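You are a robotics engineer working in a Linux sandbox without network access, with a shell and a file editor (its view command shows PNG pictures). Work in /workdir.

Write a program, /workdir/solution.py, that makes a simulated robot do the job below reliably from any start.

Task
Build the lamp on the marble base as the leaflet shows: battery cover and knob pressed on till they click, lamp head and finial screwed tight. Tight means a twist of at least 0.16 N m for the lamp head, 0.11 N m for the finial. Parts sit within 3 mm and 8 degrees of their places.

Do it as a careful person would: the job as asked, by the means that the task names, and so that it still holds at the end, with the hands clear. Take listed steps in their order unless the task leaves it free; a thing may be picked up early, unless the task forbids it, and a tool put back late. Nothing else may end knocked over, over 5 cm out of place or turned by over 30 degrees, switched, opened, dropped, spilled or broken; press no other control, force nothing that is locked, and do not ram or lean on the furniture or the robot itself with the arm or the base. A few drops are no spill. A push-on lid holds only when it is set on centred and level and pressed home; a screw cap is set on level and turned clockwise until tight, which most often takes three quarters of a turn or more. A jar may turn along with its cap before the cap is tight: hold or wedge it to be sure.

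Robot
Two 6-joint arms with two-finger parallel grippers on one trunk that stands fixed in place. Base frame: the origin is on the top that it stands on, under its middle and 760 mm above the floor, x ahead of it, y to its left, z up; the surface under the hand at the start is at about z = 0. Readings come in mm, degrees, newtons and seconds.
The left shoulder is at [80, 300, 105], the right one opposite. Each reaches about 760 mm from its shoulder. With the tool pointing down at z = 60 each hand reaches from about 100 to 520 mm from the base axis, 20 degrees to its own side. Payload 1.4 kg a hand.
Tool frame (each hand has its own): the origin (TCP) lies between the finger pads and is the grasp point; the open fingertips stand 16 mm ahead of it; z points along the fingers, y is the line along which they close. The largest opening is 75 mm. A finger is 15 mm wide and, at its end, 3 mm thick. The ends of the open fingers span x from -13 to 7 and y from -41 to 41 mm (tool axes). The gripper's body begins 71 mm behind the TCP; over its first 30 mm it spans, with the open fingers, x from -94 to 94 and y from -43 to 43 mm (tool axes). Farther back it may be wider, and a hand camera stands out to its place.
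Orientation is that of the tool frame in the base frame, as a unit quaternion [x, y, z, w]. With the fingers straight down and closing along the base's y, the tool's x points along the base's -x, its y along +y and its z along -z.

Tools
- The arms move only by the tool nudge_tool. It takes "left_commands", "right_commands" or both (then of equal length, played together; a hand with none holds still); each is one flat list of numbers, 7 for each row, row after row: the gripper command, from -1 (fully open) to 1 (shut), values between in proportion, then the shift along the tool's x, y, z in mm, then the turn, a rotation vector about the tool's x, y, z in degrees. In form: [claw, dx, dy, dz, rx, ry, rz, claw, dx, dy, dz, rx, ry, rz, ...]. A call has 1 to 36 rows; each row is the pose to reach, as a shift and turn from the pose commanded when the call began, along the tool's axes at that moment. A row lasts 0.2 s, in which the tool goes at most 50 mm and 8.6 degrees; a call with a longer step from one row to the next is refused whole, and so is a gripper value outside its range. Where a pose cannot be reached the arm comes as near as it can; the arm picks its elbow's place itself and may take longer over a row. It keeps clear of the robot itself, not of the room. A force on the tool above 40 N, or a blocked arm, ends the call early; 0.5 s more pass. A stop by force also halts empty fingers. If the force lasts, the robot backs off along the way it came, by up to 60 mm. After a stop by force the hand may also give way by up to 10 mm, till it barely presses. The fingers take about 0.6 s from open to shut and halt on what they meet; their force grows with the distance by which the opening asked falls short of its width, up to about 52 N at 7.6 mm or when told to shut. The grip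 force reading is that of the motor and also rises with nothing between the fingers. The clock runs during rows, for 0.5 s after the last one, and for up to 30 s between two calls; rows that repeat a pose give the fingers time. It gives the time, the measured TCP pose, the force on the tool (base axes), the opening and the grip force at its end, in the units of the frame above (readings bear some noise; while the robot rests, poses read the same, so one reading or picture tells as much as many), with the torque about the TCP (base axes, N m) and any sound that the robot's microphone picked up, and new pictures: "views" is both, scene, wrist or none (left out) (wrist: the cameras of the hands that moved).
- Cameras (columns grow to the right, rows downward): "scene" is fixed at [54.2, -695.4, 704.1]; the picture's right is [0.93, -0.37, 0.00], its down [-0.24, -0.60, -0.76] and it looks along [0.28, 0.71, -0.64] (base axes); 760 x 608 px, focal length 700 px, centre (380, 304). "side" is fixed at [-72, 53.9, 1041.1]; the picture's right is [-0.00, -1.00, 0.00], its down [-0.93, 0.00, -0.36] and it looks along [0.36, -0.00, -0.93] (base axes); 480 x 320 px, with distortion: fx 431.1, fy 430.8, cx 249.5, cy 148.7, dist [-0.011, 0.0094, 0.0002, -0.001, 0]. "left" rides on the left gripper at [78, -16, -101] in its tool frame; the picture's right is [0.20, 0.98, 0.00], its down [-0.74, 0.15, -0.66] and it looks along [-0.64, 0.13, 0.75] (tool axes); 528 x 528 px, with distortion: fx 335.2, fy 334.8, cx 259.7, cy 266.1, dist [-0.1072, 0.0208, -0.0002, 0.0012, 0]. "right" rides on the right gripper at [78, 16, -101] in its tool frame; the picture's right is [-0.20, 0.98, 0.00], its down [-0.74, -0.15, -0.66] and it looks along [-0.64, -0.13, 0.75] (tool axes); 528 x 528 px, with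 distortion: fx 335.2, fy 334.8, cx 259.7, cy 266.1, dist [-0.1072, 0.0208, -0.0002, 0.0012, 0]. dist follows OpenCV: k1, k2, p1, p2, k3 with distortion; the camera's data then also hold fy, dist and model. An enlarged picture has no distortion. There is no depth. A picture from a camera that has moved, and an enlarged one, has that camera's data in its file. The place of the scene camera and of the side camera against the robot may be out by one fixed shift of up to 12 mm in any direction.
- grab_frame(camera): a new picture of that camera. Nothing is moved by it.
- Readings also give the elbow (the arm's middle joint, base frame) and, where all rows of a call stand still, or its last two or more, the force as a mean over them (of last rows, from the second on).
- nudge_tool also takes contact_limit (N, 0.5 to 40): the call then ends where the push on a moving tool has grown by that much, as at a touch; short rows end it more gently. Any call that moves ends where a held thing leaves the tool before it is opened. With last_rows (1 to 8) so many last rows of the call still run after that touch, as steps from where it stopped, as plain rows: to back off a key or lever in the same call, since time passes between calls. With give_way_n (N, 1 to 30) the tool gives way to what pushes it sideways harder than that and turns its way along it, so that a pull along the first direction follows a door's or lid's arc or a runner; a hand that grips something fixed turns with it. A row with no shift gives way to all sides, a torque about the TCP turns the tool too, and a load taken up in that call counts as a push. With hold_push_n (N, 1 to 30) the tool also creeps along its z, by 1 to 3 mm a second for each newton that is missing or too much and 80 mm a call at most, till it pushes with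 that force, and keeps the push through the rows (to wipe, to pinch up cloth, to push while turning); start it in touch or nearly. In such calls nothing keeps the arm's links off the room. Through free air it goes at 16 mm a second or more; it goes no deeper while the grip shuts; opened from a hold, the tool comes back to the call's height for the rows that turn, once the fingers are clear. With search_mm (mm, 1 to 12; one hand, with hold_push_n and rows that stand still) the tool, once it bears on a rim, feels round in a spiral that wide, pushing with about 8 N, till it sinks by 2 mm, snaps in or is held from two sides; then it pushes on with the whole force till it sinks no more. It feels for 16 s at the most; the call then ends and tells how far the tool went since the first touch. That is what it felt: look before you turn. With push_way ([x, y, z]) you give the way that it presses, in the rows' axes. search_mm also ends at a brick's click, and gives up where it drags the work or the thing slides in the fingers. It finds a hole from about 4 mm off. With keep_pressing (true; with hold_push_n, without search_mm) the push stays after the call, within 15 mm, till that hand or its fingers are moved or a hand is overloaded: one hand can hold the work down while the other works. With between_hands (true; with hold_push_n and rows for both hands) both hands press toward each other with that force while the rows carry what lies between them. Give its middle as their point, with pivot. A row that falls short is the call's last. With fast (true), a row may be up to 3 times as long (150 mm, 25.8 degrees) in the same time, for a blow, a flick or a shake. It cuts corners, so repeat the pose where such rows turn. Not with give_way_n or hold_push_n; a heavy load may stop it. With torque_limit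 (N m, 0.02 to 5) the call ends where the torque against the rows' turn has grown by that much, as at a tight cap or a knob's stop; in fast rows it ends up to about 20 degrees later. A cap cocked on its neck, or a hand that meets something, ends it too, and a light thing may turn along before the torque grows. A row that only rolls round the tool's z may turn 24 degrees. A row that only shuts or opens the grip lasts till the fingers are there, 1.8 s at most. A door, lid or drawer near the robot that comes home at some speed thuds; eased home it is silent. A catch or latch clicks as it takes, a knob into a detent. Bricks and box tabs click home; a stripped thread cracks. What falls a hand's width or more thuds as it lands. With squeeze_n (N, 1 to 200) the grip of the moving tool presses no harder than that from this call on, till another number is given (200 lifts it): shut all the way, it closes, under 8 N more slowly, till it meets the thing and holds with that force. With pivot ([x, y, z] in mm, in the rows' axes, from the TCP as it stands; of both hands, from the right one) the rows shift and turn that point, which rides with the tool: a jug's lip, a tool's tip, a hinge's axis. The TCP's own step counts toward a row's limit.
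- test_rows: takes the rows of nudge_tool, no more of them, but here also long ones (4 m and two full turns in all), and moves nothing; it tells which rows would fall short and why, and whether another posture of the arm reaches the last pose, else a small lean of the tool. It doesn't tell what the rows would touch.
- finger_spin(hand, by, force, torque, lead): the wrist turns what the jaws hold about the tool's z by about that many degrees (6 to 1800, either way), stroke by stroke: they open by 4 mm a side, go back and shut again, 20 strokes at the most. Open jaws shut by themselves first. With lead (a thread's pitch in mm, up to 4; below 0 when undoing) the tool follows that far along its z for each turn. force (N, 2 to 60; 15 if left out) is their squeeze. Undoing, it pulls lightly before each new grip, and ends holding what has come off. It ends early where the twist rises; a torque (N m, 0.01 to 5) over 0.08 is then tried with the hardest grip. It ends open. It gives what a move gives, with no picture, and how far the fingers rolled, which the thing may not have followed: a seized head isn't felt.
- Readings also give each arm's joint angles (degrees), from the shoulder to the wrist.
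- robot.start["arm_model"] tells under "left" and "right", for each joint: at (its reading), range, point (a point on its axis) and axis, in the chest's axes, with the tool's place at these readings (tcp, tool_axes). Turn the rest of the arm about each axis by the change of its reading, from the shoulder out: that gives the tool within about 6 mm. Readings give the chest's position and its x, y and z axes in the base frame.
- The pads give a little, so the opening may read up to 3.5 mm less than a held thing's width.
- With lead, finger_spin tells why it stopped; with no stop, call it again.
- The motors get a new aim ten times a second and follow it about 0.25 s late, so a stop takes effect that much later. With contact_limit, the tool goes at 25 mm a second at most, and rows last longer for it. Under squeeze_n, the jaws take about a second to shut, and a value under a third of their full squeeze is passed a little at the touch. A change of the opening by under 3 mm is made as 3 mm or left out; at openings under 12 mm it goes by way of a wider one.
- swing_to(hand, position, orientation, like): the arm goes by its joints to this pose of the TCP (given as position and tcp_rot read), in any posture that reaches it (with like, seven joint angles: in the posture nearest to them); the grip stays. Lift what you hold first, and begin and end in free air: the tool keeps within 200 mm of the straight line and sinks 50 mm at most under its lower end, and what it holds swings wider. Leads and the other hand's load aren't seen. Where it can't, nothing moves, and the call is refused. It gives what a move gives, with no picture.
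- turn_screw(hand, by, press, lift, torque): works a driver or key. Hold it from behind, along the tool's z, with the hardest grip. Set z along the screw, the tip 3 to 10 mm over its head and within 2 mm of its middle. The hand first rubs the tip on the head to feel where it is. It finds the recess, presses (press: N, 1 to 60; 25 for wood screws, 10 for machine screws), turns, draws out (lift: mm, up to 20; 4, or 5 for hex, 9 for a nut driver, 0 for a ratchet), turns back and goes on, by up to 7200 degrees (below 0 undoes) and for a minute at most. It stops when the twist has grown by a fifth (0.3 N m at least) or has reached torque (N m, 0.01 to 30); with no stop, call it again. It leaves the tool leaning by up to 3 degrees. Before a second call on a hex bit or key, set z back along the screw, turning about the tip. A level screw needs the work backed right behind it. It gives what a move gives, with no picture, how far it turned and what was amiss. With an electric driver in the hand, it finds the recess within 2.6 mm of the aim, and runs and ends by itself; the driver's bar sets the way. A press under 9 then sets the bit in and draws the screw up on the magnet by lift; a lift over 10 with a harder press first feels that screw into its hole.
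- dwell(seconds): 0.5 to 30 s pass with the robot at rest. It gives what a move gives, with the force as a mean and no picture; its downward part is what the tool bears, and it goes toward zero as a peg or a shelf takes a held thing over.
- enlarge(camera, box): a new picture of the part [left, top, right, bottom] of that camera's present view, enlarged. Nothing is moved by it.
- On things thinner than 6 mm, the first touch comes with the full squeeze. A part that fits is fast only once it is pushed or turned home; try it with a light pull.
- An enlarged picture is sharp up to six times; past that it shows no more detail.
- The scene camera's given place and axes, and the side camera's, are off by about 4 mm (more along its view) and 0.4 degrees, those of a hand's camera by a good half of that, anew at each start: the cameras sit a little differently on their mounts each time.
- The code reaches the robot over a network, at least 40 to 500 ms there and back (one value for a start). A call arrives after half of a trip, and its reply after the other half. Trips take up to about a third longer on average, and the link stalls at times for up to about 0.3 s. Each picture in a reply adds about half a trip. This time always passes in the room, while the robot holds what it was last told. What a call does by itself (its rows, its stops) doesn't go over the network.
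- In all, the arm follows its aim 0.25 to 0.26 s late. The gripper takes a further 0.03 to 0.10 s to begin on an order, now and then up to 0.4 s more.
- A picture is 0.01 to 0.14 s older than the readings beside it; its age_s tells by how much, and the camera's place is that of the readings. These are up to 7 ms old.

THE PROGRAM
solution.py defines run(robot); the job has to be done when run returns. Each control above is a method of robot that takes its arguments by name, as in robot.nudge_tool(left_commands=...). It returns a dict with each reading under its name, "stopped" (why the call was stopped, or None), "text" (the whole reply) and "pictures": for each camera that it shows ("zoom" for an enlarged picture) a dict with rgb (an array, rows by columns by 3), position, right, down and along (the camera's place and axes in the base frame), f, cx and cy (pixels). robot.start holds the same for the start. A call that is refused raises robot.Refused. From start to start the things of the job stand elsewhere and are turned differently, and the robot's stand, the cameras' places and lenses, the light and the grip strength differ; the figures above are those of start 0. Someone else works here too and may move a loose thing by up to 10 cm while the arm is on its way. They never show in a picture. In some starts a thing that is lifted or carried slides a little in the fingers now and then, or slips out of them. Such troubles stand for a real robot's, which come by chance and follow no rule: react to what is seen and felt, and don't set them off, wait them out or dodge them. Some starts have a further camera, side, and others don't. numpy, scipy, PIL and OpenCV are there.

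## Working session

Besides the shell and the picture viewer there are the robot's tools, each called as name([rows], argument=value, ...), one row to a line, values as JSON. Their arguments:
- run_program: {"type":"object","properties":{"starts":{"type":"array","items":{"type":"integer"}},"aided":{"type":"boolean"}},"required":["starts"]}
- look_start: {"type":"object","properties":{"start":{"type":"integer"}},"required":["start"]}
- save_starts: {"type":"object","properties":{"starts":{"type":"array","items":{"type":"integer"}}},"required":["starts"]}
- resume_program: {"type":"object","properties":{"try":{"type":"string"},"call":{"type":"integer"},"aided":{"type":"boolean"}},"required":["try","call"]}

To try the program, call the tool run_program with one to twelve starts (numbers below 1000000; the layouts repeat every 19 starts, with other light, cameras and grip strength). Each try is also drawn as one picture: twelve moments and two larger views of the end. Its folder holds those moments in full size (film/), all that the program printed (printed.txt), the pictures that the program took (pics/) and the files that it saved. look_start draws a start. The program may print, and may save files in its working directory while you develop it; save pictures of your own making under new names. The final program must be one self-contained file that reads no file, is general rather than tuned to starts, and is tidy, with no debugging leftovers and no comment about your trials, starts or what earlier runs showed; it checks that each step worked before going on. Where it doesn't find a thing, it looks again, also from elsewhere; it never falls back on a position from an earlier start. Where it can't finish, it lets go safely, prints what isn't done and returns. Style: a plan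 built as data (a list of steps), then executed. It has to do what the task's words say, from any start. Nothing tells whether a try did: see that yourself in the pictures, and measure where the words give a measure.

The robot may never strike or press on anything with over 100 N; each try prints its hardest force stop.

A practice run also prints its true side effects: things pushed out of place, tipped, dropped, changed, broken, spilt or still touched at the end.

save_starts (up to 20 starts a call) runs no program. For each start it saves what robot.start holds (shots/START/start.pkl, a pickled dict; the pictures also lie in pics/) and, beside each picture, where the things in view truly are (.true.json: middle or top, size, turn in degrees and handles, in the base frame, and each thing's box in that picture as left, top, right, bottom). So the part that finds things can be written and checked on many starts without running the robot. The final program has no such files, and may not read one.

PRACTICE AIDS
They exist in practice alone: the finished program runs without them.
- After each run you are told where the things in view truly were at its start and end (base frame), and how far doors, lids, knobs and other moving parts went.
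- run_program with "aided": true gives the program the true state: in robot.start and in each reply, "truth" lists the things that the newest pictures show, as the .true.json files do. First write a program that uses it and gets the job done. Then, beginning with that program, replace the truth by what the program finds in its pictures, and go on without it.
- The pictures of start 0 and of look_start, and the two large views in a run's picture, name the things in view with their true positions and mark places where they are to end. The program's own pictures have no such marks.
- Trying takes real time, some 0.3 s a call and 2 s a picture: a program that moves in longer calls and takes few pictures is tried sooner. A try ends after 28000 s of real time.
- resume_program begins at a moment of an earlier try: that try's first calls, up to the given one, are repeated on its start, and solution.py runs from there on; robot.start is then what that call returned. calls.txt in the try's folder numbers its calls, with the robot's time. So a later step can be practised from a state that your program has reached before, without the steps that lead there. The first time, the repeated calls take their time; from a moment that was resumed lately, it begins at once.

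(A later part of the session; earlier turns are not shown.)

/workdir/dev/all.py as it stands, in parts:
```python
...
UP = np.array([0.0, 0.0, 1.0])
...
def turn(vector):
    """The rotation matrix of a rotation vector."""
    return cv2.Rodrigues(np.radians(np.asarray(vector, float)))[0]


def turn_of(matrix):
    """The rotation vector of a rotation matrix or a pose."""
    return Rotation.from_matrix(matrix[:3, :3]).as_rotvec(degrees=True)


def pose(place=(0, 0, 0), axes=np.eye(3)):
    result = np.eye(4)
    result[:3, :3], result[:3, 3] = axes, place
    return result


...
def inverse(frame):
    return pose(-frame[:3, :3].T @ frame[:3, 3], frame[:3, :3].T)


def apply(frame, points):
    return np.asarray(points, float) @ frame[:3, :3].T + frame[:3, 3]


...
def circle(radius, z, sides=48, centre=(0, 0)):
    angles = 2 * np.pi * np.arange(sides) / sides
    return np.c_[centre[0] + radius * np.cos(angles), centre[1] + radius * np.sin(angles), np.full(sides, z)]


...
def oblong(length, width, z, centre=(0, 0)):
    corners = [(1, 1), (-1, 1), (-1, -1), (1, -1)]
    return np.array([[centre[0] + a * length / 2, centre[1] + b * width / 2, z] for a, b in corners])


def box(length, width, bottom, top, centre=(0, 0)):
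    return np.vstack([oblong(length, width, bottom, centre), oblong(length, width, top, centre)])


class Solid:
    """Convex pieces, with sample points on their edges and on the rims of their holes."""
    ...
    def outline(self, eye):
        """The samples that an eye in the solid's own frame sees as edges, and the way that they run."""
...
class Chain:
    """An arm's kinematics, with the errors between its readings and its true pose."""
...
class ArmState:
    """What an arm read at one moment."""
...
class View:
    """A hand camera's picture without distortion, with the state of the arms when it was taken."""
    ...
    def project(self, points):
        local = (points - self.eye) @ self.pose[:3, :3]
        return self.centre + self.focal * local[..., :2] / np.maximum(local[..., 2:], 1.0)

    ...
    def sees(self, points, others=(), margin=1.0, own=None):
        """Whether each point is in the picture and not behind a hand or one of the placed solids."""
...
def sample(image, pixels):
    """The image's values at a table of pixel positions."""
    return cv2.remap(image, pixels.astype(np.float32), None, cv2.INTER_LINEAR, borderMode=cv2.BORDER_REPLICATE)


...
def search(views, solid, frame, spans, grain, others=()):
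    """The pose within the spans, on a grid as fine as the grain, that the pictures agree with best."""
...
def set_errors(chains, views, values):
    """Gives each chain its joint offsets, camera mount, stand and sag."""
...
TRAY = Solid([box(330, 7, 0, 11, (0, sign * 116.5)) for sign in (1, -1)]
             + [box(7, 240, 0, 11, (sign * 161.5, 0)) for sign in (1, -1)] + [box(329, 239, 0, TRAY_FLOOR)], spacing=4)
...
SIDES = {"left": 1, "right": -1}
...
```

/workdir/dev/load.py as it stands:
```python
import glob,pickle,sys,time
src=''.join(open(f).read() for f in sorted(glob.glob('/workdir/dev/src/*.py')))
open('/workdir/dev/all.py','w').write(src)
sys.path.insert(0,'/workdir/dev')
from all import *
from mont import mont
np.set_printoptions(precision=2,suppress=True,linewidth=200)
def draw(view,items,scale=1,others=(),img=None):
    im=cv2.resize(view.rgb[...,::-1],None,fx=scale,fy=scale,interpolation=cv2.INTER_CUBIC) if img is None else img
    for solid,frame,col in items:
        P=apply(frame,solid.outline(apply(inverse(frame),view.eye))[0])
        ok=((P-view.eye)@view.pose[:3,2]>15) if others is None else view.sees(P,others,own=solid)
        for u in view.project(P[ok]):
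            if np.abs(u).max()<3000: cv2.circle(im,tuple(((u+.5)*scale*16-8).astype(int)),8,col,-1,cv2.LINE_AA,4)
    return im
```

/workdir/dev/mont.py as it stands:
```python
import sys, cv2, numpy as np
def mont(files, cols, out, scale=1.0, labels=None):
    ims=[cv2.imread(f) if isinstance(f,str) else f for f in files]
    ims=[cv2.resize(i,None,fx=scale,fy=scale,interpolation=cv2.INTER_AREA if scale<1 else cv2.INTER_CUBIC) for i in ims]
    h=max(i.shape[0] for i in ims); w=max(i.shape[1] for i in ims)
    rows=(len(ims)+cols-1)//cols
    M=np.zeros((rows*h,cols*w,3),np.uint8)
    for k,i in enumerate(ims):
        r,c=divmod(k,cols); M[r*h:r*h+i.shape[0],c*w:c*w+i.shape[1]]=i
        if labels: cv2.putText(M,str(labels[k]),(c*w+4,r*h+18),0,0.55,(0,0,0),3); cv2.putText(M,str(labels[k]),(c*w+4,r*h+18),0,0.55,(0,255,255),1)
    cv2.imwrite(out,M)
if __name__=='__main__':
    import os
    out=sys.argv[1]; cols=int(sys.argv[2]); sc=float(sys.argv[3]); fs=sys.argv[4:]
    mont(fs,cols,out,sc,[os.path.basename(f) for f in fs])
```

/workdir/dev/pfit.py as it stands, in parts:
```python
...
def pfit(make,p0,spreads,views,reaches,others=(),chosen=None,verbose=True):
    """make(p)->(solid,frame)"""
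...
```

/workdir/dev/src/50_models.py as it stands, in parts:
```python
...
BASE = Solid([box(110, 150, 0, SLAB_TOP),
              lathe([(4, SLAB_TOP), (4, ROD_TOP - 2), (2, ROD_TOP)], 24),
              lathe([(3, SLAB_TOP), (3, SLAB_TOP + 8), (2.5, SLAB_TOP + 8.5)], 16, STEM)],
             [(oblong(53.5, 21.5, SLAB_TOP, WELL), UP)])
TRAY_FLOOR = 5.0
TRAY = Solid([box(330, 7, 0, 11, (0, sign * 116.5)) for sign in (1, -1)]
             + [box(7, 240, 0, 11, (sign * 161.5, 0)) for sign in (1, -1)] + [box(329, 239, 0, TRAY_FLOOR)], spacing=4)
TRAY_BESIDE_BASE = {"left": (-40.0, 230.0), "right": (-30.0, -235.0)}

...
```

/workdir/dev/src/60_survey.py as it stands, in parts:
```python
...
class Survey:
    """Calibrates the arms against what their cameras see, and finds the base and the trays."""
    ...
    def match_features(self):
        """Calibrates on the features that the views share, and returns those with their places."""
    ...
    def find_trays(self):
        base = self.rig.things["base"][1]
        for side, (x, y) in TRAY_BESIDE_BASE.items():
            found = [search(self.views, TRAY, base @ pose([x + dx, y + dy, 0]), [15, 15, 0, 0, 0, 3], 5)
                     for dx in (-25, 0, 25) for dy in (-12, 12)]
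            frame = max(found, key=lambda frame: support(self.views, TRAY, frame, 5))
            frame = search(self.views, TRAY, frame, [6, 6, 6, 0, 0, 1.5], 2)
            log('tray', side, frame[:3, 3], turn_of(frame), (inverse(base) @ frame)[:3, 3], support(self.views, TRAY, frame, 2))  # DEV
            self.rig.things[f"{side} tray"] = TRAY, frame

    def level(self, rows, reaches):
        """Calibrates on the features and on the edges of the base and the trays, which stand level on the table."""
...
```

```bash
cd /workdir/runs && for s in 0 2 13; do echo == $s; grep -v -E "^ +(send|follow|picture|settle|tap)|CLOSE" 009_start$s/log.txt | cut -c1-230; done; head -60 009_start0/log.txt | grep -v picture | cut -c1-200
```

```text
== 0
features 2987 2907 0.29055050580969904 
 [[ 0.72  0.73 -0.34 -1.15 -0.36  1.19 -0.64  1.59 -0.76 -0.02 -0.31 -0.05 -1.4   2.66 -0.54  0.3   0.05 -0.   -0.02]
 [-1.25  0.76  0.48  1.3  -0.47 -0.89 -0.55  0.35 -2.72 -0.12 -0.07 -0.03  1.4  -2.66  0.54 -0.26 -0.06 -0.01  0.04]]
base [402.96  43.64  -1.  ] 473 [408.96  42.64  -1.  ] [0.   0.   4.65] 0.6665923552274188
level 0.1231093482267572 0.42492283798051844 [(array([410.29,  42.92]), 4.78216393854593)] 
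 [[ 0.72  0.78 -0.63 -1.   -0.36  1.12 -0.15  1.75 -0.52  0.   -0.36 -0.04 -1.35  3.46 -0.41  0.39 -0.18 -0.    0.01]
 [-1.27  0.86  0.04  1.54 -0.46 -0.97 -0.02  0.42 -2.16 -0.12 -0.12 -0.03  1.34 -3.46 -1.   -0.37 -0.45 -0.01  0.09]]
tray left [339.25 270.74  -2.  ] [0.   0.   5.92] [-51.8  232.95  -2.  ] 0.5379016272496195
tray right [ 395.07 -196.81   -4.  ] [0.   0.   5.35] [ -35.15 -237.62   -4.  ] 0.7200048413234482
cover left [0.   1.82 2.56 3.45]
cover right [0.   2.23 3.28 4.27]
features 3742 3366 0.3832803708018594 
 [[ 0.64  0.68 -0.1  -1.24 -0.35  1.06  1.48  1.67 -1.62 -0.05 -0.41 -0.04 -1.78  3.24  0.39  0.2   0.14 -0.   -0.1 ]
 [-1.1   0.78  0.58  1.17 -0.45 -0.98  0.78  0.1  -2.55 -0.11 -0.12 -0.03  1.78 -3.24 -0.39 -0.22 -0.13 -0.    0.01]]
level 0.16513513296773158 0.6866392241533645 [(array([408.26,  42.14]), 4.909606337262618), (array([340.83, 269.45]), 5.067159787861308), (array([ 395.52, -196.04]), 5.035971684097829)] 
 [[ 1.05  0.42 -0.4  -0.93 -0.33  1.17  0.81  1.26 -1.84 -0.22 -0.42 -0.04 -1.51  3.27 -0.44  0.04  0.05 -0.   -0.12]
 [-1.06  0.81 -0.07  1.98 -0.4  -1.01  0.8   0.02 -3.33 -0.   -0.23 -0.03  1.53 -3.29 -1.91 -0.31 -0.47 -0.   -0.21]]
== 2
features 3693 3585 0.34140938013709166 
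 [[-0.16  1.07 -0.62 -2.09 -0.44 -0.06  0.2  -3.72 -0.62  0.31  0.07  0.03 -0.43  2.63  0.65  0.65 -0.    0.    0.04]
 [-0.61  0.98 -1.36 -1.2  -1.95 -4.31 -4.18  0.54 -0.21 -0.21 -0.01 -0.12  0.43 -2.63 -0.65 -0.68 -0.01 -0.    0.02]]
base [389.08  60.78   1.62] 507 [399.08  67.78   1.62] [0.   0.   3.48] 0.6437589458528803
level 0.14500541113010482 0.4993638296108997 [(array([401.39,  69.06]), 4.043422710432317)] 
 [[-0.31  1.14 -0.6  -2.33 -0.43 -0.18  1.4  -3.53 -0.6   0.35  0.1   0.03 -0.29  3.55  1.19  0.73 -0.29  0.    0.11]
 [-0.77  1.17 -1.82 -1.15 -1.94 -4.45 -3.02  0.23  0.51 -0.26  0.01 -0.13  0.26 -3.57 -2.87 -0.77 -0.39 -0.    0.11]]
tray left [353.43 302.64  -2.  ] [0.   0.   3.76] [-31.37 236.38  -2.  ] 0.565083500238031
tray right [ 362.95 -180.2    -4.  ] [0.   0.   2.06] [ -55.93 -245.93   -4.  ] 0.7591849089918006
cover left [0.   1.86 2.55 3.35]
cover right [1.03 2.5  3.2  4.08]
features 4194 3750 0.5200300465073855 
 [[-0.69  1.35 -0.61 -2.27 -0.41 -0.53  2.98 -3.29 -1.58  0.34  0.15  0.04 -0.39  2.95  0.43  0.43  0.01  0.   -0.09]
 [-0.83  1.25 -1.22 -1.61 -1.9  -4.63 -1.34  0.61  0.08 -0.19  0.09 -0.13  0.39 -2.95 -0.43 -0.43 -0.02 -0.   -0.08]]
level 0.21900209020267686 0.8287948774108151 [(array([402.68,  71.33]), 4.175331367286611), (array([353.93, 303.08]), 3.485676644418781), (array([ 365.06, -179.89]), 1.979494030991159)] 
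 [[-0.63  1.31 -0.96 -1.94 -0.43 -0.65  3.52 -3.13 -2.26  0.33 -0.    0.04 -0.28  4.02 -0.57  0.09 -0.13  0.   -0.21]
 [-0.69  1.41 -1.48 -1.48 -1.88 -4.49 -1.4   1.38 -0.21 -0.04  0.02 -0.14  0.26 -4.1   3.74 -0.64 -0.25 -0.   -0.05]]
== 13
features 2339 2186 0.2647857274051555 
 [[-1.45  0.67  0.39  1.11 -1.34  2.44 -3.29  0.28  1.7   0.14 -0.05 -0.07  1.72  0.97  0.56  0.15 -0.06  0.01  0.  ]
 [ 1.21  0.37  0.19 -2.08  2.16 -0.88 -3.6   1.91  1.22 -0.05 -0.05 -0.04 -1.72 -0.97 -0.56 -0.17  0.05  0.01 -0.  ]]
base [384.33 -85.49  -1.86] 428 [388.33 -86.49  -1.86] [0.   0.   6.97] 0.6765705595803706
level 0.11169794623273241 0.37821817387836704 [(array([389.24, -86.31]), 6.688952884285803)] 
 [[-1.42  0.78 -0.24  1.49 -1.32  2.33 -3.15  0.94  2.53  0.15 -0.14 -0.07  1.77  1.42 -0.48  0.33 -0.35  0.01  0.02]
 [ 1.18  0.39 -0.18 -1.88  2.17 -0.87 -3.68  2.15  1.57 -0.02 -0.04 -0.04 -1.77 -1.43 -0.37 -0.26 -0.18  0.01  0.05]]
tray left [328.32 146.38  -4.  ] [0.   0.   6.41] [-33.4  238.21  -4.  ] 0.5763608977287703
tray right [ 382.42 -324.29   -2.  ] [0.   0.   6.41] [ -34.49 -235.56   -2.  ] 0.7049679170699027
cover left [0.   2.47 3.37 4.12]
cover right [0.   1.84 2.54 3.45]
features 3145 2801 0.3781937119437299 
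 [[-1.25  0.82 -0.1   1.4  -1.35  2.46 -2.16  1.04  1.86  0.09 -0.14 -0.08  1.92  1.55 -0.37  0.15 -0.05  0.01 -0.07]
 [ 1.18  0.31  0.37 -2.15  2.17 -0.96 -2.87  1.93  0.86  0.01 -0.08 -0.04 -1.92 -1.55  0.37 -0.08  0.03  0.01 -0.11]]
level 0.15395478515359098 0.6490327375915412 [(array([388.11, -87.02]), 6.802484858803444), (array([328.76, 143.9 ]), 6.665928103157978), (array([ 383.94, -324.28]), 6.796836277234141)] 
 [[-1.18  0.81 -0.49  1.83 -1.33  2.43 -2.39  1.06  2.01  0.03 -0.26 -0.08  1.75  1.41 -3.75  0.13 -0.62  0.01 -0.16]
 [ 1.33  0.05  0.95 -2.4   2.22 -0.94 -2.56  2.35  0.79  0.1  -0.16 -0.04 -1.73 -1.4   3.13  0.07 -0.26  0.01 -0.18]]
   send left 11 3.0 [371.46 293.9  157.59] lag [ 0.06 -1.3   0.77 -0.79  0.21  0.11] F [2.5, -0.4, 1.5] 75.0  
     follow short [ 0.    0.75 -0.23 -0.36  0.    0.  ] ways [ 0. -1.  1. -1.  0.  0.]
   send left 12 6.1 [276.01 262.38 291.44] lag [ 0.12 -0.44  0.96 -1.29  0.31 -0.52] F [-0.3, 0.5, 2.1] 75.0  
     follow short [-0.38 -0.26  0.07  0.29 -0.44 -0.28] ways [ 1. -1.  1. -1.  1. -1.]
   send right 11 10.0 [ 371.89 -293.58  166.33] lag [ 0.   -1.37  1.   -0.84  0.11  0.07] F [2.5, 0.7, 1.8] 75.0  
     follow short [ 0.    0.82  0.   -0.31  0.    0.  ] ways [ 0. -1.  1. -1.  0.  0.]
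   send right 13 13.4 [ 276.04 -264.31  291.37] lag [ 0.94 -0.38  1.02 -1.3   0.62 -0.39] F [0.2, -2.2, 2.1] 75.0  
     follow short [ 0.44 -0.32  0.02  0.3  -0.13 -0.41] ways [ 1. -1.  1. -1.  1. -1.]
   send left 8 16.8 [269.68 221.04 218.96] lag [ 0.37  0.46 -1.11  1.01 -0.74 -0.71] F [-1.9, 0.7, -2.6] 75.0  
     follow short [ 0.02 -0.09  0.11 -0.14 -0.01 -0.09] ways [ 1.  1. -1.  1. -1. -1.]
   send left 11 20.1 [310.81 250.51 233.29] lag [-0.43 -0.79  0.77 -0.95 -0.98 -0.99] F [0.7, -0.8, 1.5] 75.0  
     follow short [-0.07  0.22 -0.15 -0.2   0.23  0.23] ways [-1. -1.  1. -1. -1. -1.]
   send left 7 22.6 [329.62 212.25 249.64] lag [ 0.48  0.71 -1.19  1.04 -1.18 -0.88] F [-1.7, 0.1, -2.8] 75.0  
     follow short [ 0.11  0.2   0.13 -0.05  0.32  0.01] ways [ 1.  1. -1.  1. -1. -1.]
   send left 15 26.9 [248.38 249.06 265.6 ] lag [-0.5  -0.2   0.72 -1.06  0.71  0.76] F [-1.2, 0.5, 1.5] 75.0  
     follow short [ 0.03 -0.48 -0.12  0.01 -0.04 -0.04] ways [-1. -1.  1. -1.  1.  1.]
   send left 16 31.3 [280.55 130.57 239.5 ] lag [ 0.52  0.61 -1.25  1.16  0.79  0.8 ] F [-1.4, 1.4, -2.2] 75.0  
     follow short [0.1  0.   0.13 0.1  0.06 0.02] ways [ 1.  1. -1.  1.  1.  1.]
   send left 11 34.5 [229.45 150.01 230.15] lag [ 0.39 -0.78  1.11  0.67  0.84  0.4 ] F [1.8, -1.1, 1.4] 75.0  
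     follow short [-0.07  0.25  0.33 -0.43  0.08 -0.39] ways [ 1. -1.  1.  1.  1.  1.]
   send left 14 38.5 [276.41 261.09 292.05] lag [-0.68 -0.44 -1.04 -1.22 -1.02 -0.77] F [-0.2, -2.1, -2.3] 75.0  
     follow short [ 0.2  -0.21 -0.14  0.17  0.   -0.1 ] ways [-1. -1. -1. -1. -1. -1.]
   send right 8 40.8 [ 269.02 -220.47  218.54] lag [ 0.38  0.49 -1.21  0.98 -0.91 -0.82] F [-1.3, -0.6, -2.7] 75.0  
     follow short [-0.27 -0.06  0.21 -0.17  0.16  0.02] ways [ 1.  1. -1.  1. -1. -1.]
   send right 11 44.1 [ 310.56 -249.66  233.53] lag [-0.7  -0.55  0.71 -0.81 -1.14 -0.74] F [1.6, 2.6, 1.6] 75.0  
     follow short [ 0.2   0.   -0.31 -0.34  0.31 -0.07] ways [-1. -1.  1. -1. -1. -1.]
   send right 7 46.6 [ 329.2  -211.41  249.21] lag [ 0.44  0.69 -1.29  1.03 -1.33 -0.97] F [-2.5, -0.1, -3.2] 75.0  
     follow short [-0.07  0.17  0.19 -0.04  0.35  0.2 ] ways [ 1.  1. -1.  1. -1. -1.]
   send right 15 50.8 [ 249.03 -249.76  265.55] lag [-0.42 -0.17  0.9  -0.95  0.72  0.68] F [0.1, 0.9, 1.8] 75.0  
     follow short [-0.18 -0.38 -0.11 -0.05 -0.03 -0.12] ways [-1. -1.  1. -1.  1.  1.]
   send right 16 55.1 [ 279.99 -131.4   239.73] lag [ 0.74  0.8  -1.43  1.07  0.91  0.69] F [-1.8, -1.9, -3.2] 75.0  
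     follow short [ 0.26  0.19  0.23  0.02  0.17 -0.06] ways [ 1.  1. -1.  1.  1.  1.]
   send right 11 58.5 [ 228.31 -151.54  227.86] lag [ 0.6  -0.47  0.8   0.51  1.07  0.52] F [2.1, 0.6, 1.0] 75.0  
     follow short [-0.01  0.07 -0.16 -0.55  0.25 -0.19] ways [ 1. -1.  1.  1.  1.  1.]
   send right 14 62.4 [ 276.98 -260.47  292.21] lag [-0.55 -0.36 -1.11 -1.06 -0.88 -0.66] F [-0.5, 1.4, -1.5] 75.0  
     follow short [ 0.04 -0.08 -0.2   0.08 -0.25 -0.21] ways [-1. -1. -1. -1. -1. -1.]
features 2987 2907 0.29055050580969904 
 [[ 0.72  0.73 -0.34 -1.15 -0.36  1.19 -0.64  1.59 -0.76 -0.02 -0.31 -0.05 -1.4   2.66 -0.54  0.3   0.05 -0.   -0.02]
 [-1.25  0.76  0.48  1.3  -0.47 -0.89 -0.55  0.35 -2.72 -0.12 -0.07 -0.03  1.4  -2.66  0.54 -0.26 -0.06 -0.01  0.04]]
base [402.96  43.64  -1.  ] 473 [408.96  42.64  -1.  ] [0.   0.   4.65] 0.6665923552274188
level 0.1231093482267572 0.42492283798051844 [(array([410.29,  42.92]), 4.78216393854593)] 
 [[ 0.72  0.78 -0.63 -1.   -0.36  1.12 -0.15  1.75 -0.52  0.   -0.36 -0.04 -1.35  3.46 -0.41  0.39 -0.18 -0.    0.01]
 [-1.27  0.86  0.04  1.54 -0.46 -0.97 -0.02  0.42 -2.16 -0.12 -0.12 -0.03  1.34 -3.46 -1.   -0.37 -0.45 -0.01  0.09]]
tray left [339.25 270.74  -2.  ] [0.   0.   5.92] [-51.8  232.95  -2.  ] 0.5379016272496195
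tray right [ 395.07 -196.81   -4.  ] [0.   0.   5.35] [ -35.15 -237.62   -4.  ] 0.7200048413234482
cover left [0.   1.82 2.56 3.45]
```

```bash
cd /workdir/runs && grep -E "settle|tap" 009_start0/log.txt | head -70 | cut -c1-150; ls -la 009_start0
```

```text
     settle miss [ 0.5  -0.12  2.12 -0.07 -0.5  -0.  ]
     tap [ 0.   -0.5   0.   -0.08  0.   -0.46] gone [-0.02 -0.23 -0.06 -0.23  0.11 -0.7 ]
     settle miss [-0.82 -0.25  0.86 -0.16  0.03 -0.55]
     tap [ 0.   -0.21  0.    0.18  0.    0.3 ] gone [-0.18 -0.09  0.02  0.62 -0.01  0.4 ]
     settle miss [ 1.74  0.69  0.75  0.01 -0.49 -0.29]
     tap [ 0.   -0.15  0.   -0.41  0.   -0.26] gone [ 0.07 -0.2   0.01 -0.8   0.06 -0.39]
     settle miss [-1.37 -0.53 -0.2  -0.34  0.43 -0.54]
     tap [0.   0.   0.   0.32 0.   0.29] gone [-0.    0.02 -0.02  0.56  0.    0.4 ]
     settle miss [ 0.79  0.24 -0.04 -0.17 -0.11 -0.29]
     tap [ 0.    0.    0.   -0.18  0.   -0.25] gone [ 0.05  0.    0.01 -0.09  0.03 -0.01]
     settle miss [ 0.45  0.11 -0.03 -0.2  -0.03 -0.28]
     tap [ 0.   0.   0.  -0.1  0.   0. ] gone [ 0.01 -0.01 -0.01 -0.   -0.01  0.  ]
     settle miss [ 0.41  0.09 -0.11 -0.2  -0.01 -0.28]
     tap [ 0.    0.    0.   -0.09  0.    0.  ] gone [-0.01 -0.    0.    0.01  0.01 -0.  ]
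     settle miss [ 0.44  0.11 -0.1  -0.2  -0.01 -0.28]
     tap [ 0.   0.   0.  -0.1  0.   0. ] gone [ 0.01 -0.   -0.   -0.4  -0.01  0.  ]
     settle miss [-1.12 -0.6  -0.23 -0.37  0.35 -0.29]
     tap [0.   0.   0.   0.28 0.   0.  ] gone [ 0.03 -0.    0.01  0.11 -0.02  0.01]
     settle miss [-0.64 -0.38 -0.15 -0.32  0.24 -0.29]
     tap [0.   0.   0.   0.17 0.   0.  ] gone [ 0.07  0.02 -0.03  0.05  0.02 -0.01]
     settle miss [ 0.47  0.35  1.32  0.04 -0.22  0.11]
     tap [ 0.   -0.11 -0.19  0.    0.    0.45] gone [-0.07 -0.06 -0.2   0.06 -0.12  0.61]
     settle miss [ 0.32  0.11  0.21 -0.02 -0.09  0.58]
     settle miss [ 0.28 -1.55 -0.99 -0.23  0.16  0.14]
     tap [ 0.    0.    0.18  0.    0.5  -0.49] gone [ 0.07  0.01  0.46  0.06  0.66 -0.79]
     settle miss [ 0.94  1.24  1.11  0.56  0.09 -0.53]
     tap [ 0.    0.1  -0.36  0.    0.    0.68] gone [ 0.09  0.   -0.28  0.01  0.01  0.7 ]
     settle miss [ 0.29  0.36 -0.15  0.34  0.23  0.01]
     settle miss [-5.06 -0.21 -0.69  0.07  1.5  -0.11]
     tap [ 0.   -0.19  0.38  0.64  0.   -0.91] gone [ 0.16 -0.05  0.49  0.75  0.12 -0.8 ]
     settle miss [ 0.88 -0.43  1.3   0.04  0.22 -0.89]
     tap [ 0.   -0.22  0.   -0.15  0.27  0.57] gone [ 0.   -0.35 -0.02 -0.38  0.2   0.4 ]
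     settle miss [-1.01  0.04 -0.59  0.24  0.98 -0.61]
     tap [0.   0.13 0.   0.22 0.   0.  ] gone [-0.04  0.02 -0.01  0.37  0.02 -0.  ]
     settle miss [ 0.52 -0.08 -0.49  0.21  0.6  -0.61]
     tap [ 0.    0.12  0.   -0.12  0.    0.  ] gone [-0.05  0.   -0.   -0.   -0.03  0.01]
     settle miss [ 0.52 -0.08 -0.49  0.21  0.6  -0.61]
     tap [ 0.    0.12  0.   -0.12  0.    0.  ] gone [ 0.06  0.22  0.06 -0.16  0.02 -0.01]
     settle miss [ 0.17 -0.04  0.86  0.19  0.49 -0.6 ]
     settle miss [-1.22  1.73 -4.12 -0.42  0.47 -0.02]
     tap [ 0.    0.52  0.    0.   -0.59  0.87] gone [-0.1   1.04 -0.01  0.07 -0.8   0.9 ]
     settle miss [-0.24 -0.58  3.33 -0.34 -0.94  0.7 ]
     tap [ 0.   -0.46  0.    0.    0.   -0.43] gone [-0.09 -0.    0.02  0.03 -0.   -0.4 ]
     settle miss [-0.24 -0.33  3.42 -0.27 -0.93  0.45]
     tap [ 0.   -0.45  0.    0.    0.   -0.16] gone [ 0.08  0.04 -0.02  0.02  0.11 -0.  ]
     settle miss [-0.25 -0.34  3.66 -0.25 -0.97  0.45]
     tap [ 0.   -0.49  0.    0.    0.   -0.16] gone [-0.03 -0.66  0.31 -0.12 -0.09 -0.1 ]
     settle miss [ 0.48  0.31  0.27 -0.52 -0.59  0.35]
     tap [ 0.    0.   -0.14  0.    0.   -0.16] gone [-0.   -0.01 -0.22 -0.02  0.   -0.  ]
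     settle miss [-0.   -0.09 -0.77 -0.67 -0.4   0.34]
     settle miss [ 1.61 -0.85 -0.1  -0.06  0.13  0.16]
     tap [ 0.    0.19 -0.21  0.    0.44 -0.58] gone [ 0.17  0.01 -0.11  0.08  0.61 -0.61]
     settle miss [ 0.87  0.58 -0.58  0.41  0.36 -0.38]
     tap [ 0.    0.24 -0.2   0.   -0.31  0.  ] gone [ 0.01  0.06 -0.16 -0.   -0.2  -0.  ]
     settle miss [ 0.25  0.38 -0.95  0.37  0.47 -0.38]
     settle miss [ 1.47 -0.99 -1.87 -0.1   0.04  0.01]
     tap [ 0.    0.29  0.    0.    0.48 -0.86] gone [ 0.16  0.51 -0.31  0.18  0.32 -1.21]
     settle miss [-0.13 -0.61  0.21  0.26 -0.01 -1.14]
     tap [0.   0.   0.   0.   0.25 0.62] gone [ 0.03 -0.01 -0.01 -0.    0.19  0.6 ]
     settle miss [-0.05 -0.22  0.11  0.39 -0.01 -0.67]
     settle miss [ 0.62 -0.53 -1.22 -0.32  0.35  0.11]
     tap [ 0.    0.18  0.    0.    0.   -0.74] gone [ 0.1   0.02 -0.15  0.23  0.1  -1.11]
     settle miss [ 0.38  0.07 -1.73 -0.15  0.44 -0.97]
     tap [ 0.    0.24  0.   -0.08  0.    0.  ] gone [ 0.02  0.04 -0.03 -0.05 -0.01  0.11]
     settle miss [ 0.08  0.03 -1.58 -0.15  0.47 -0.97]
     tap [0.   0.22 0.   0.   0.   0.  ] gone [ 0.05  0.48  0.07 -0.02  0.02 -0.01]
     settle miss [ 0.22  0.08  2.08 -0.08 -0.05 -0.97]
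     tap [ 0.   -0.28  0.    0.    0.    0.  ] gone [-0.02 -0.15 -0.05  0.03 -0.03  0.01]
     settle miss [ 0.16  0.06  0.84 -0.1   0.12 -0.97]
     settle miss [-0.63  1.06 -3.67 -0.16  0.57  0.39]
total 30904
drwxr-xr-x  4 agent agent     4096 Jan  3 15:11 .
drwxr-xr-x 13 agent agent     4096 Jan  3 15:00 ..
-rw-r--r--  1 agent agent     5357 Jan  1  1970 calls.txt
drwxr-xr-x  2 agent agent     4096 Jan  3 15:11 film
-rw-r--r--  1 agent agent  1345376 Jan  1  1970 film.png
-rw-r--r--  1 agent agent    42812 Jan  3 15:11 log.txt
drwxr-xr-x  2 agent agent     4096 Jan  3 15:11 pics
-rw-r--r--  1 agent agent       62 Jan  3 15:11 printed.txt
-rw-r--r--  1 agent agent    51934 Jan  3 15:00 solution.py
-rw-r--r--  1 agent agent  3527136 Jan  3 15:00 start.pkl
-rw-r--r--  1 agent agent     4413 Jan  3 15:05 survey.pkl
-rw-r--r--  1 agent agent 26629752 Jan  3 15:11 views.pkl
```

```bash
cd /workdir/dev && cat > data.py <<'EOF'
from load import *
import all as A
A.log=lambda *a:None
def loadrun(run,calib=True):
    run='/workdir/runs/'+run
    start=pickle.load(open(run+'/start.pkl','rb'))
    try:sv=pickle.load(open(run+'/survey.pkl','rb'))
    except Exception: sv=None
    ch={h:Chain(start['arm_model'][h],pose(start['chest position'])) for h in('left','right')};V=[]
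    with open(run+'/views.pkl','rb') as f:
        while True:
            try:d=pickle.load(f)
            except EOFError:break
            st={h:ArmState(ch[h],*d['states'][h]) for h in ch};p={**d['picture'],'rgb':cv2.imdecode(d['picture']['rgb'],1)}
            v=View(p,st[d['side']],list(st.values()));v.side=d['side'];v.truth=d['truth'];v.picture=p;V.append(v)
            if d['errors'] is not None: err=d['errors']
    if calib:set_errors(list(ch.values()),V,sv['errors'] if sv else err)
    return start,sv,ch,V
def crop(v,c,w,items,size=400,others=None):
    u=v.project(np.array(c,float));h=w/2*v.focal[0]/np.linalg.norm(c-v.eye);s=size/2/h
    M=np.array([[s,0,size/2-s*u[0]],[0,s,size/2-s*u[1]]]);im=cv2.warpAffine(np.ascontiguousarray(v.rgb[...,::-1]),M,(size,size),flags=cv2.INTER_CUBIC)
    for solid,frame,col in items:
        P=apply(frame,solid.outline(apply(inverse(frame),v.eye))[0])
        if others is not None:P=P[v.sees(P,others,own=solid)]
        for p in v.project(P)@M[:,:2].T+M[:,2]:
            if np.abs(p).max()<3000:cv2.circle(im,tuple((p*16).astype(int)),12,col,-1,cv2.LINE_AA,4)
    return im
G=(0,255,0)
EOF
python3 - <<'EOF'
from data import *
start,sv,ch,V=loadrun('009_start0');T=sv['things']
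ims=[]
for side in('left','right'):
  for cx,cy in((-160,115),(-160,-115),(160,-115 if side=='left' else 115)):
    c=apply(T[side+' tray'],[cx,cy,8]);vs=sorted([v for v in V[2:32] if v.sees(c[None],margin=10)[0]],key=lambda v:np.linalg.norm(v.eye-c))
    ims+=[crop(v,c,70,[(TRAY,T[side+' tray'],G)]) for v in (vs+vs)[:2]]
mont(ims,4,'m.png')
EOF
```

```text
(no output)
```

View /workdir/dev/m.png

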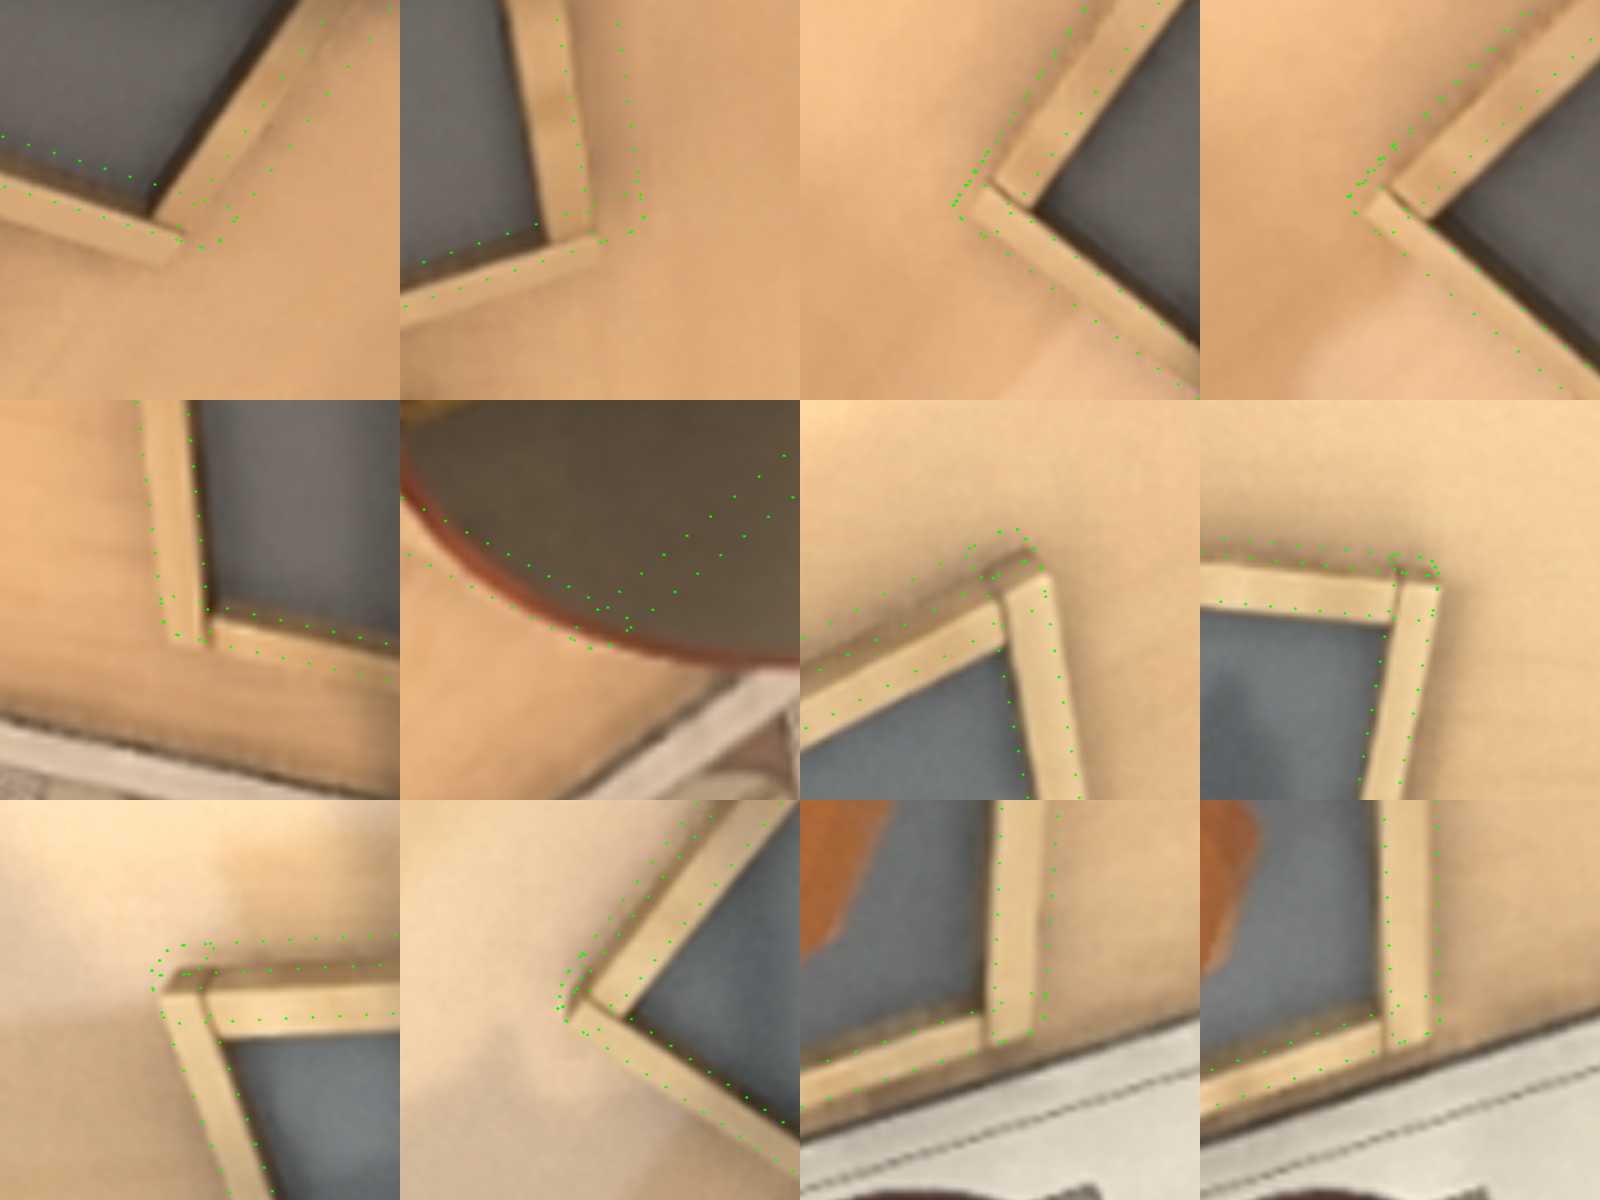

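```bash
cd /workdir/dev && cat > t8.py <<'EOF'
from data import *
class R: pass
def survey(run,n=30):
    start,sv,ch,V=loadrun(run);rig=R();rig.things={'base':(BASE,sv['things']['base'])};rig.arms={h:R() for h in ch}
    for h in ch:rig.arms[h].chain=ch[h]
    s=Survey(rig);s.views=V[2:2+n];s.errors=sv['errors']
    import os
    if not os.path.exists(run+'.npy'):np.save(run+'.npy',s.match_features()[0])
    return s,np.load(run+'.npy'),sv,V
if __name__=='__main__':
    s,rows,sv,V=survey('009_start0');s.level(rows,[4,2,1.5]);print(s.errors.reshape(2,-1),s.rig.things['base'][1][:3,3]);T=sv['things']
    ims=[]
    for side in('left','right'):
      F=T[side+' tray']
      for cx,cy in((-160,115),(-160,-115),(160,-115 if side=='left' else 115)):
        for z in(7,9,11,13):
          g=np.stack(np.meshgrid(np.arange(-20,20,1/6),np.arange(-20,20,1/6)),-1);P=apply(F,np.dstack([g+[cx,cy],np.full(g.shape[:2],z)]));acc=[]
          c=P[120,120]
          for v in s.views:
            if v.sees(c[None],margin=15)[0] and np.linalg.norm(v.eye-c)<380:acc.append(sample(v.rgb,v.project(P)))
          im=np.ascontiguousarray(np.mean(acc,0).astype(np.uint8)[...,::-1])
          for k in range(0,240,30):im[k,::4]=0;im[::4,k]=0
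          ims.append(im)
    mont(ims,8,'m.png')
EOF
python3 t8.py
```

```text
[[ 0.67  0.63 -0.24 -1.06 -0.33  1.07  1.09  1.85 -2.01 -0.07 -0.46 -0.04 -1.27  2.32  0.64  0.33 -0.16 -0.   -0.13]
 [-1.22  0.75  0.45  1.35 -0.43 -1.03  0.28  0.29 -2.63 -0.11 -0.15 -0.03  1.27 -2.34 -0.31 -0.36 -0.54 -0.01  0.  ]] [409.4   43.48   0.  ]
```

View /workdir/dev/m.png

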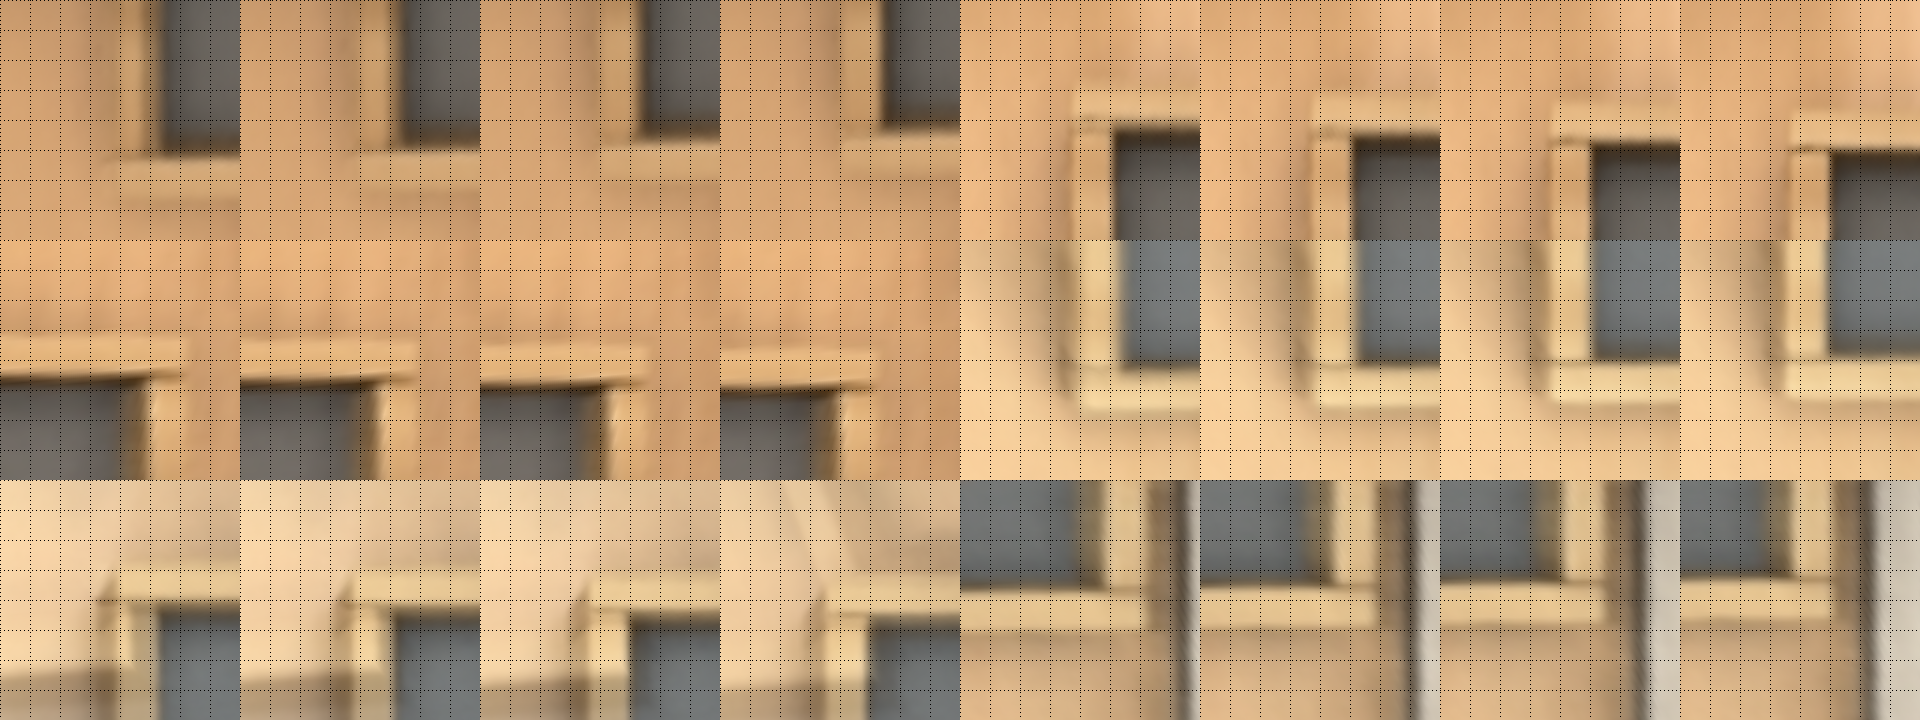

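```bash
cd /workdir/dev && python3 - <<'EOF'
p='/workdir/dev/src/50_models.py';s=open(p).read()
i=s.index('TRAY = Solid');j=s.index('TRAY_BESIDE')
s=s[:i]+'''TRAY = Solid([box(330, 6, 0, 11, (0, sign * 117)) for sign in (1, -1)]
             + [box(6, 240, 0, 11, (sign * 162, 0)) for sign in (1, -1)] + [box(329, 239, 0, TRAY_FLOOR)],
             [(oblong(318, 228, TRAY_FLOOR), UP)], spacing=4)
'''+s[j:]
open(p,'w').write(s)
p='/workdir/dev/src/60_survey.py';s=open(p).read()
s=s.replace("frame = search(self.views, TRAY, frame, [6, 6, 6, 0, 0, 1.5], 2)","frame = search(self.views, TRAY, frame, [8, 8, 0, 0, 0, 2], 1.5)")
open(p,'w').write(s)
EOF
cat > t9.py <<'EOF'
from t8 import *
from pfit import pfit
A.log=print
for run in('009_start0','009_start2','009_start13'):
    s,rows,sv,V=survey(run);s.level(rows,[4,2]);s.find_trays();s.level(rows,[2.5,1.5,1.5])
    pickle.dump((s.errors,{n:f for n,(_,f) in s.rig.things.items()}),open(run+'.pkl','wb'))
    print([(t['name'],t['centre'],t['yaw']+90) for t in sv['truth'] if 'tray' in t['name'] or 'base' in t['name']])
    def tray(L,W,rim,H,Z):
        return Solid([box(L,rim,0,H,(0,s*(W-rim)/2)) for s in(1,-1)]+[box(rim,W,0,H,(s*(L-rim)/2,0)) for s in(1,-1)]+[box(L-1,W-1,0,Z)],[(oblong(L-2*rim,W-2*rim,Z),UP)],spacing=4)
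    for side in SIDES:
        F=s.rig.things[side+' tray'][1]
        p=pfit(lambda p:(tray(*p[6:]),pose(p[:3],turn(p[3:6]))),[*F[:3,3],*turn_of(F),330,240,6,11,5],[5,5,5,1,1,2,3,3,2,0,1],s.views,[2,1.5,1.5,1.2])
EOF
python3 t9.py
```

```text
level 0.1621745272776094 0.4426196252407445 [(array([409.18,  43.86]), 4.8928449805093495)] 
 [[ 0.65  0.59 -0.12 -1.1  -0.33  1.08  1.12  1.86 -2.24 -0.07 -0.43 -0.04 -1.22  2.18  0.79  0.3  -0.19 -0.   -0.15]
 [-1.19  0.73  0.46  1.35 -0.43 -1.02  0.27  0.33 -2.61 -0.1  -0.14 -0.03  1.22 -2.18 -0.06 -0.36 -0.5  -0.01  0.01]]
tray left [344.19 271.57   0.  ] [0.   0.   4.89] [-45.34 232.42   0.  ] 0.5482628575931419
tray right [ 397.36 -193.3     0.  ] [0.   0.   5.18] [ -32.01 -235.29    0.  ] 0.670366318914236
level 0.16833796477713392 0.6719327033835443 [(array([409.26,  44.43]), 5.0599893219127035), (array([344.51, 272.42]), 4.73807761950125), (array([ 398.5 , -193.68]), 5.006248774601256)] 
 [[ 0.82  0.23  0.35 -1.38 -0.29  1.15  1.36  1.86 -2.77 -0.2  -0.42 -0.05 -1.23  2.96 -0.    0.08 -0.37 -0.   -0.15]
 [-1.    0.72  0.43  1.38 -0.41 -0.98  0.34  0.26 -2.43 -0.04 -0.16 -0.03  1.2  -2.96 -0.45 -0.21 -0.72 -0.    0.01]]
[('lamp parts tray', [342.0, 276.0, 6.0], 6.0), ('lamp parts tray', [404.0, -187.0, 6.0], 6.0), ('marble lamp base', [409.0, 50.0, 85.0], 6.0)]
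n 7966 med 0.715 [344.61 272.47  -0.51   0.02   0.18   4.72 330.72 240.68   6.53  11.     5.99]
n 10862 med 0.509 [ 398.88 -193.85   -0.2    -0.09    0.1     4.96  330.26  240.56    6.65   11.      5.94]
features 4198 3752 0.5238202186386303 
 [[-0.63  1.35 -0.59 -2.27 -0.4  -0.54  3.13 -3.18 -1.55  0.35  0.13  0.04 -0.26  2.95  0.39  0.45  0.01  0.   -0.09]
 [-0.86  1.25 -1.21 -1.58 -1.9  -4.65 -1.26  0.42  0.07 -0.2   0.1  -0.13  0.26 -2.95 -0.39 -0.41 -0.01 -0.   -0.11]]
level 0.2233278249742002 0.5261960377060939 [(array([402.46,  71.61]), 4.2417984541572835)] 
 [[-0.8   1.13 -0.61 -2.05 -0.38 -0.56  3.36 -3.24 -2.21  0.26  0.02  0.04 -0.08  1.05  1.41  0.52 -0.21  0.   -0.16]
 [-0.86  1.09 -1.11 -1.66 -1.87 -4.62 -1.92  0.65  0.17 -0.15  0.08 -0.13  0.06 -1.05  0.83 -0.6  -0.35 -0.   -0.1 ]]
tray left [353.17 304.99   0.  ] [0.   0.   4.38] [-31.89 236.38   0.  ] 0.5540581786589885
tray right [ 365.88 -175.28    0.  ] [0.   0.   1.41] [ -54.74 -243.51    0.  ] 0.655843616896045
level 0.2415375500820293 0.7463494417474642 [(array([401.52,  71.42]), 4.215377210397883), (array([352.88, 304.78]), 4.283255250734044), (array([ 364.59, -175.04]), 1.4743143322532042)] 
 [[-0.46  0.74  0.05 -2.37 -0.32 -0.43  2.67 -2.96 -3.53  0.12  0.07  0.03 -0.09  1.4   0.23  0.34 -0.45  0.   -0.19]
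 [-0.8   1.09 -0.97 -1.62 -1.85 -4.72 -1.02  1.35  0.11 -0.09 -0.12 -0.14  0.12 -1.42  1.26 -0.42 -0.44 -0.   -0.23]]
[('lamp parts tray', [344.0, 303.0, 6.0], 4.0), ('lamp parts tray', [356.0, -175.0, 6.0], 1.0), ('marble lamp base', [391.0, 71.0, 85.0], 4.0)]
n 8156 med 0.915 [352.76 305.24  -0.67  -0.02   0.16   4.26 330.6  241.66   6.57  11.     5.63]
n 9992 med 0.753 [ 365.21 -175.57   -0.64   -0.07    0.32    1.22  332.09  240.22    6.74   11.      6.18]
features 3089 2718 0.3787339964834476 
 [[-1.22  0.84 -0.11  1.4  -1.35  2.45 -2.25  1.1   1.83  0.1  -0.13 -0.08  2.12  1.43 -0.38  0.15 -0.05  0.01 -0.07]
 [ 1.13  0.32  0.39 -2.15  2.17 -0.95 -2.97  1.91  0.73  0.02 -0.06 -0.04 -2.12 -1.43  0.38 -0.05  0.04  0.01 -0.12]]
level 0.14303424504301154 0.4455445410197889 [(array([388.41, -87.  ]), 6.7013824214283915)] 
 [[-1.28  0.8  -0.44  1.7  -1.34  2.41 -2.51  1.31  2.04  0.11 -0.18 -0.08  1.73  1.25 -0.56  0.41 -0.29  0.01 -0.09]
 [ 1.22  0.2   0.22 -1.97  2.19 -0.9  -3.    2.    0.67  0.06 -0.09 -0.04 -1.72 -1.25 -0.02 -0.16 -0.17  0.01 -0.13]]
tray left [328.94 143.68   0.  ] [0.  0.  6.7] [-32.14 236.04   0.  ] 0.5714676806901108
tray right [ 384.44 -325.82    0.  ] [0.  0.  6.7] [ -31.81 -236.72    0.  ] 0.6813826111677319
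level 0.15889263609034443 0.629971465352842 [(array([388.48, -87.83]), 6.773716453971835), (array([329.15, 143.53]), 6.694613052801714), (array([ 384.1 , -325.68]), 6.779227368518463)] 
 [[-1.17  0.87 -0.24  1.53 -1.34  2.45 -2.28  0.66  2.24  0.03 -0.24 -0.07  1.69  1.72 -1.61  0.15 -0.66  0.01 -0.06]
 [ 1.29 -0.02  1.1  -2.48  2.23 -0.98 -2.54  1.65  0.6   0.02 -0.09 -0.04 -1.68 -1.71  2.73  0.11 -0.39  0.01 -0.22]]
[('lamp parts tray', [380.0, -325.0, 6.0], 6.0), ('lamp parts tray', [332.0, 142.0, 6.0], 6.0), ('marble lamp base', [386.0, -88.0, 85.0], 6.0)]
n 9358 med 0.714 [329.06 143.56  -0.16   0.21   0.09   6.75 330.74 240.13   6.6   11.     6.12]
n 8876 med 0.507 [ 384.55 -325.66   -0.31    0.04    0.19    6.78  331.42  240.83    6.56   11.      5.76]
```

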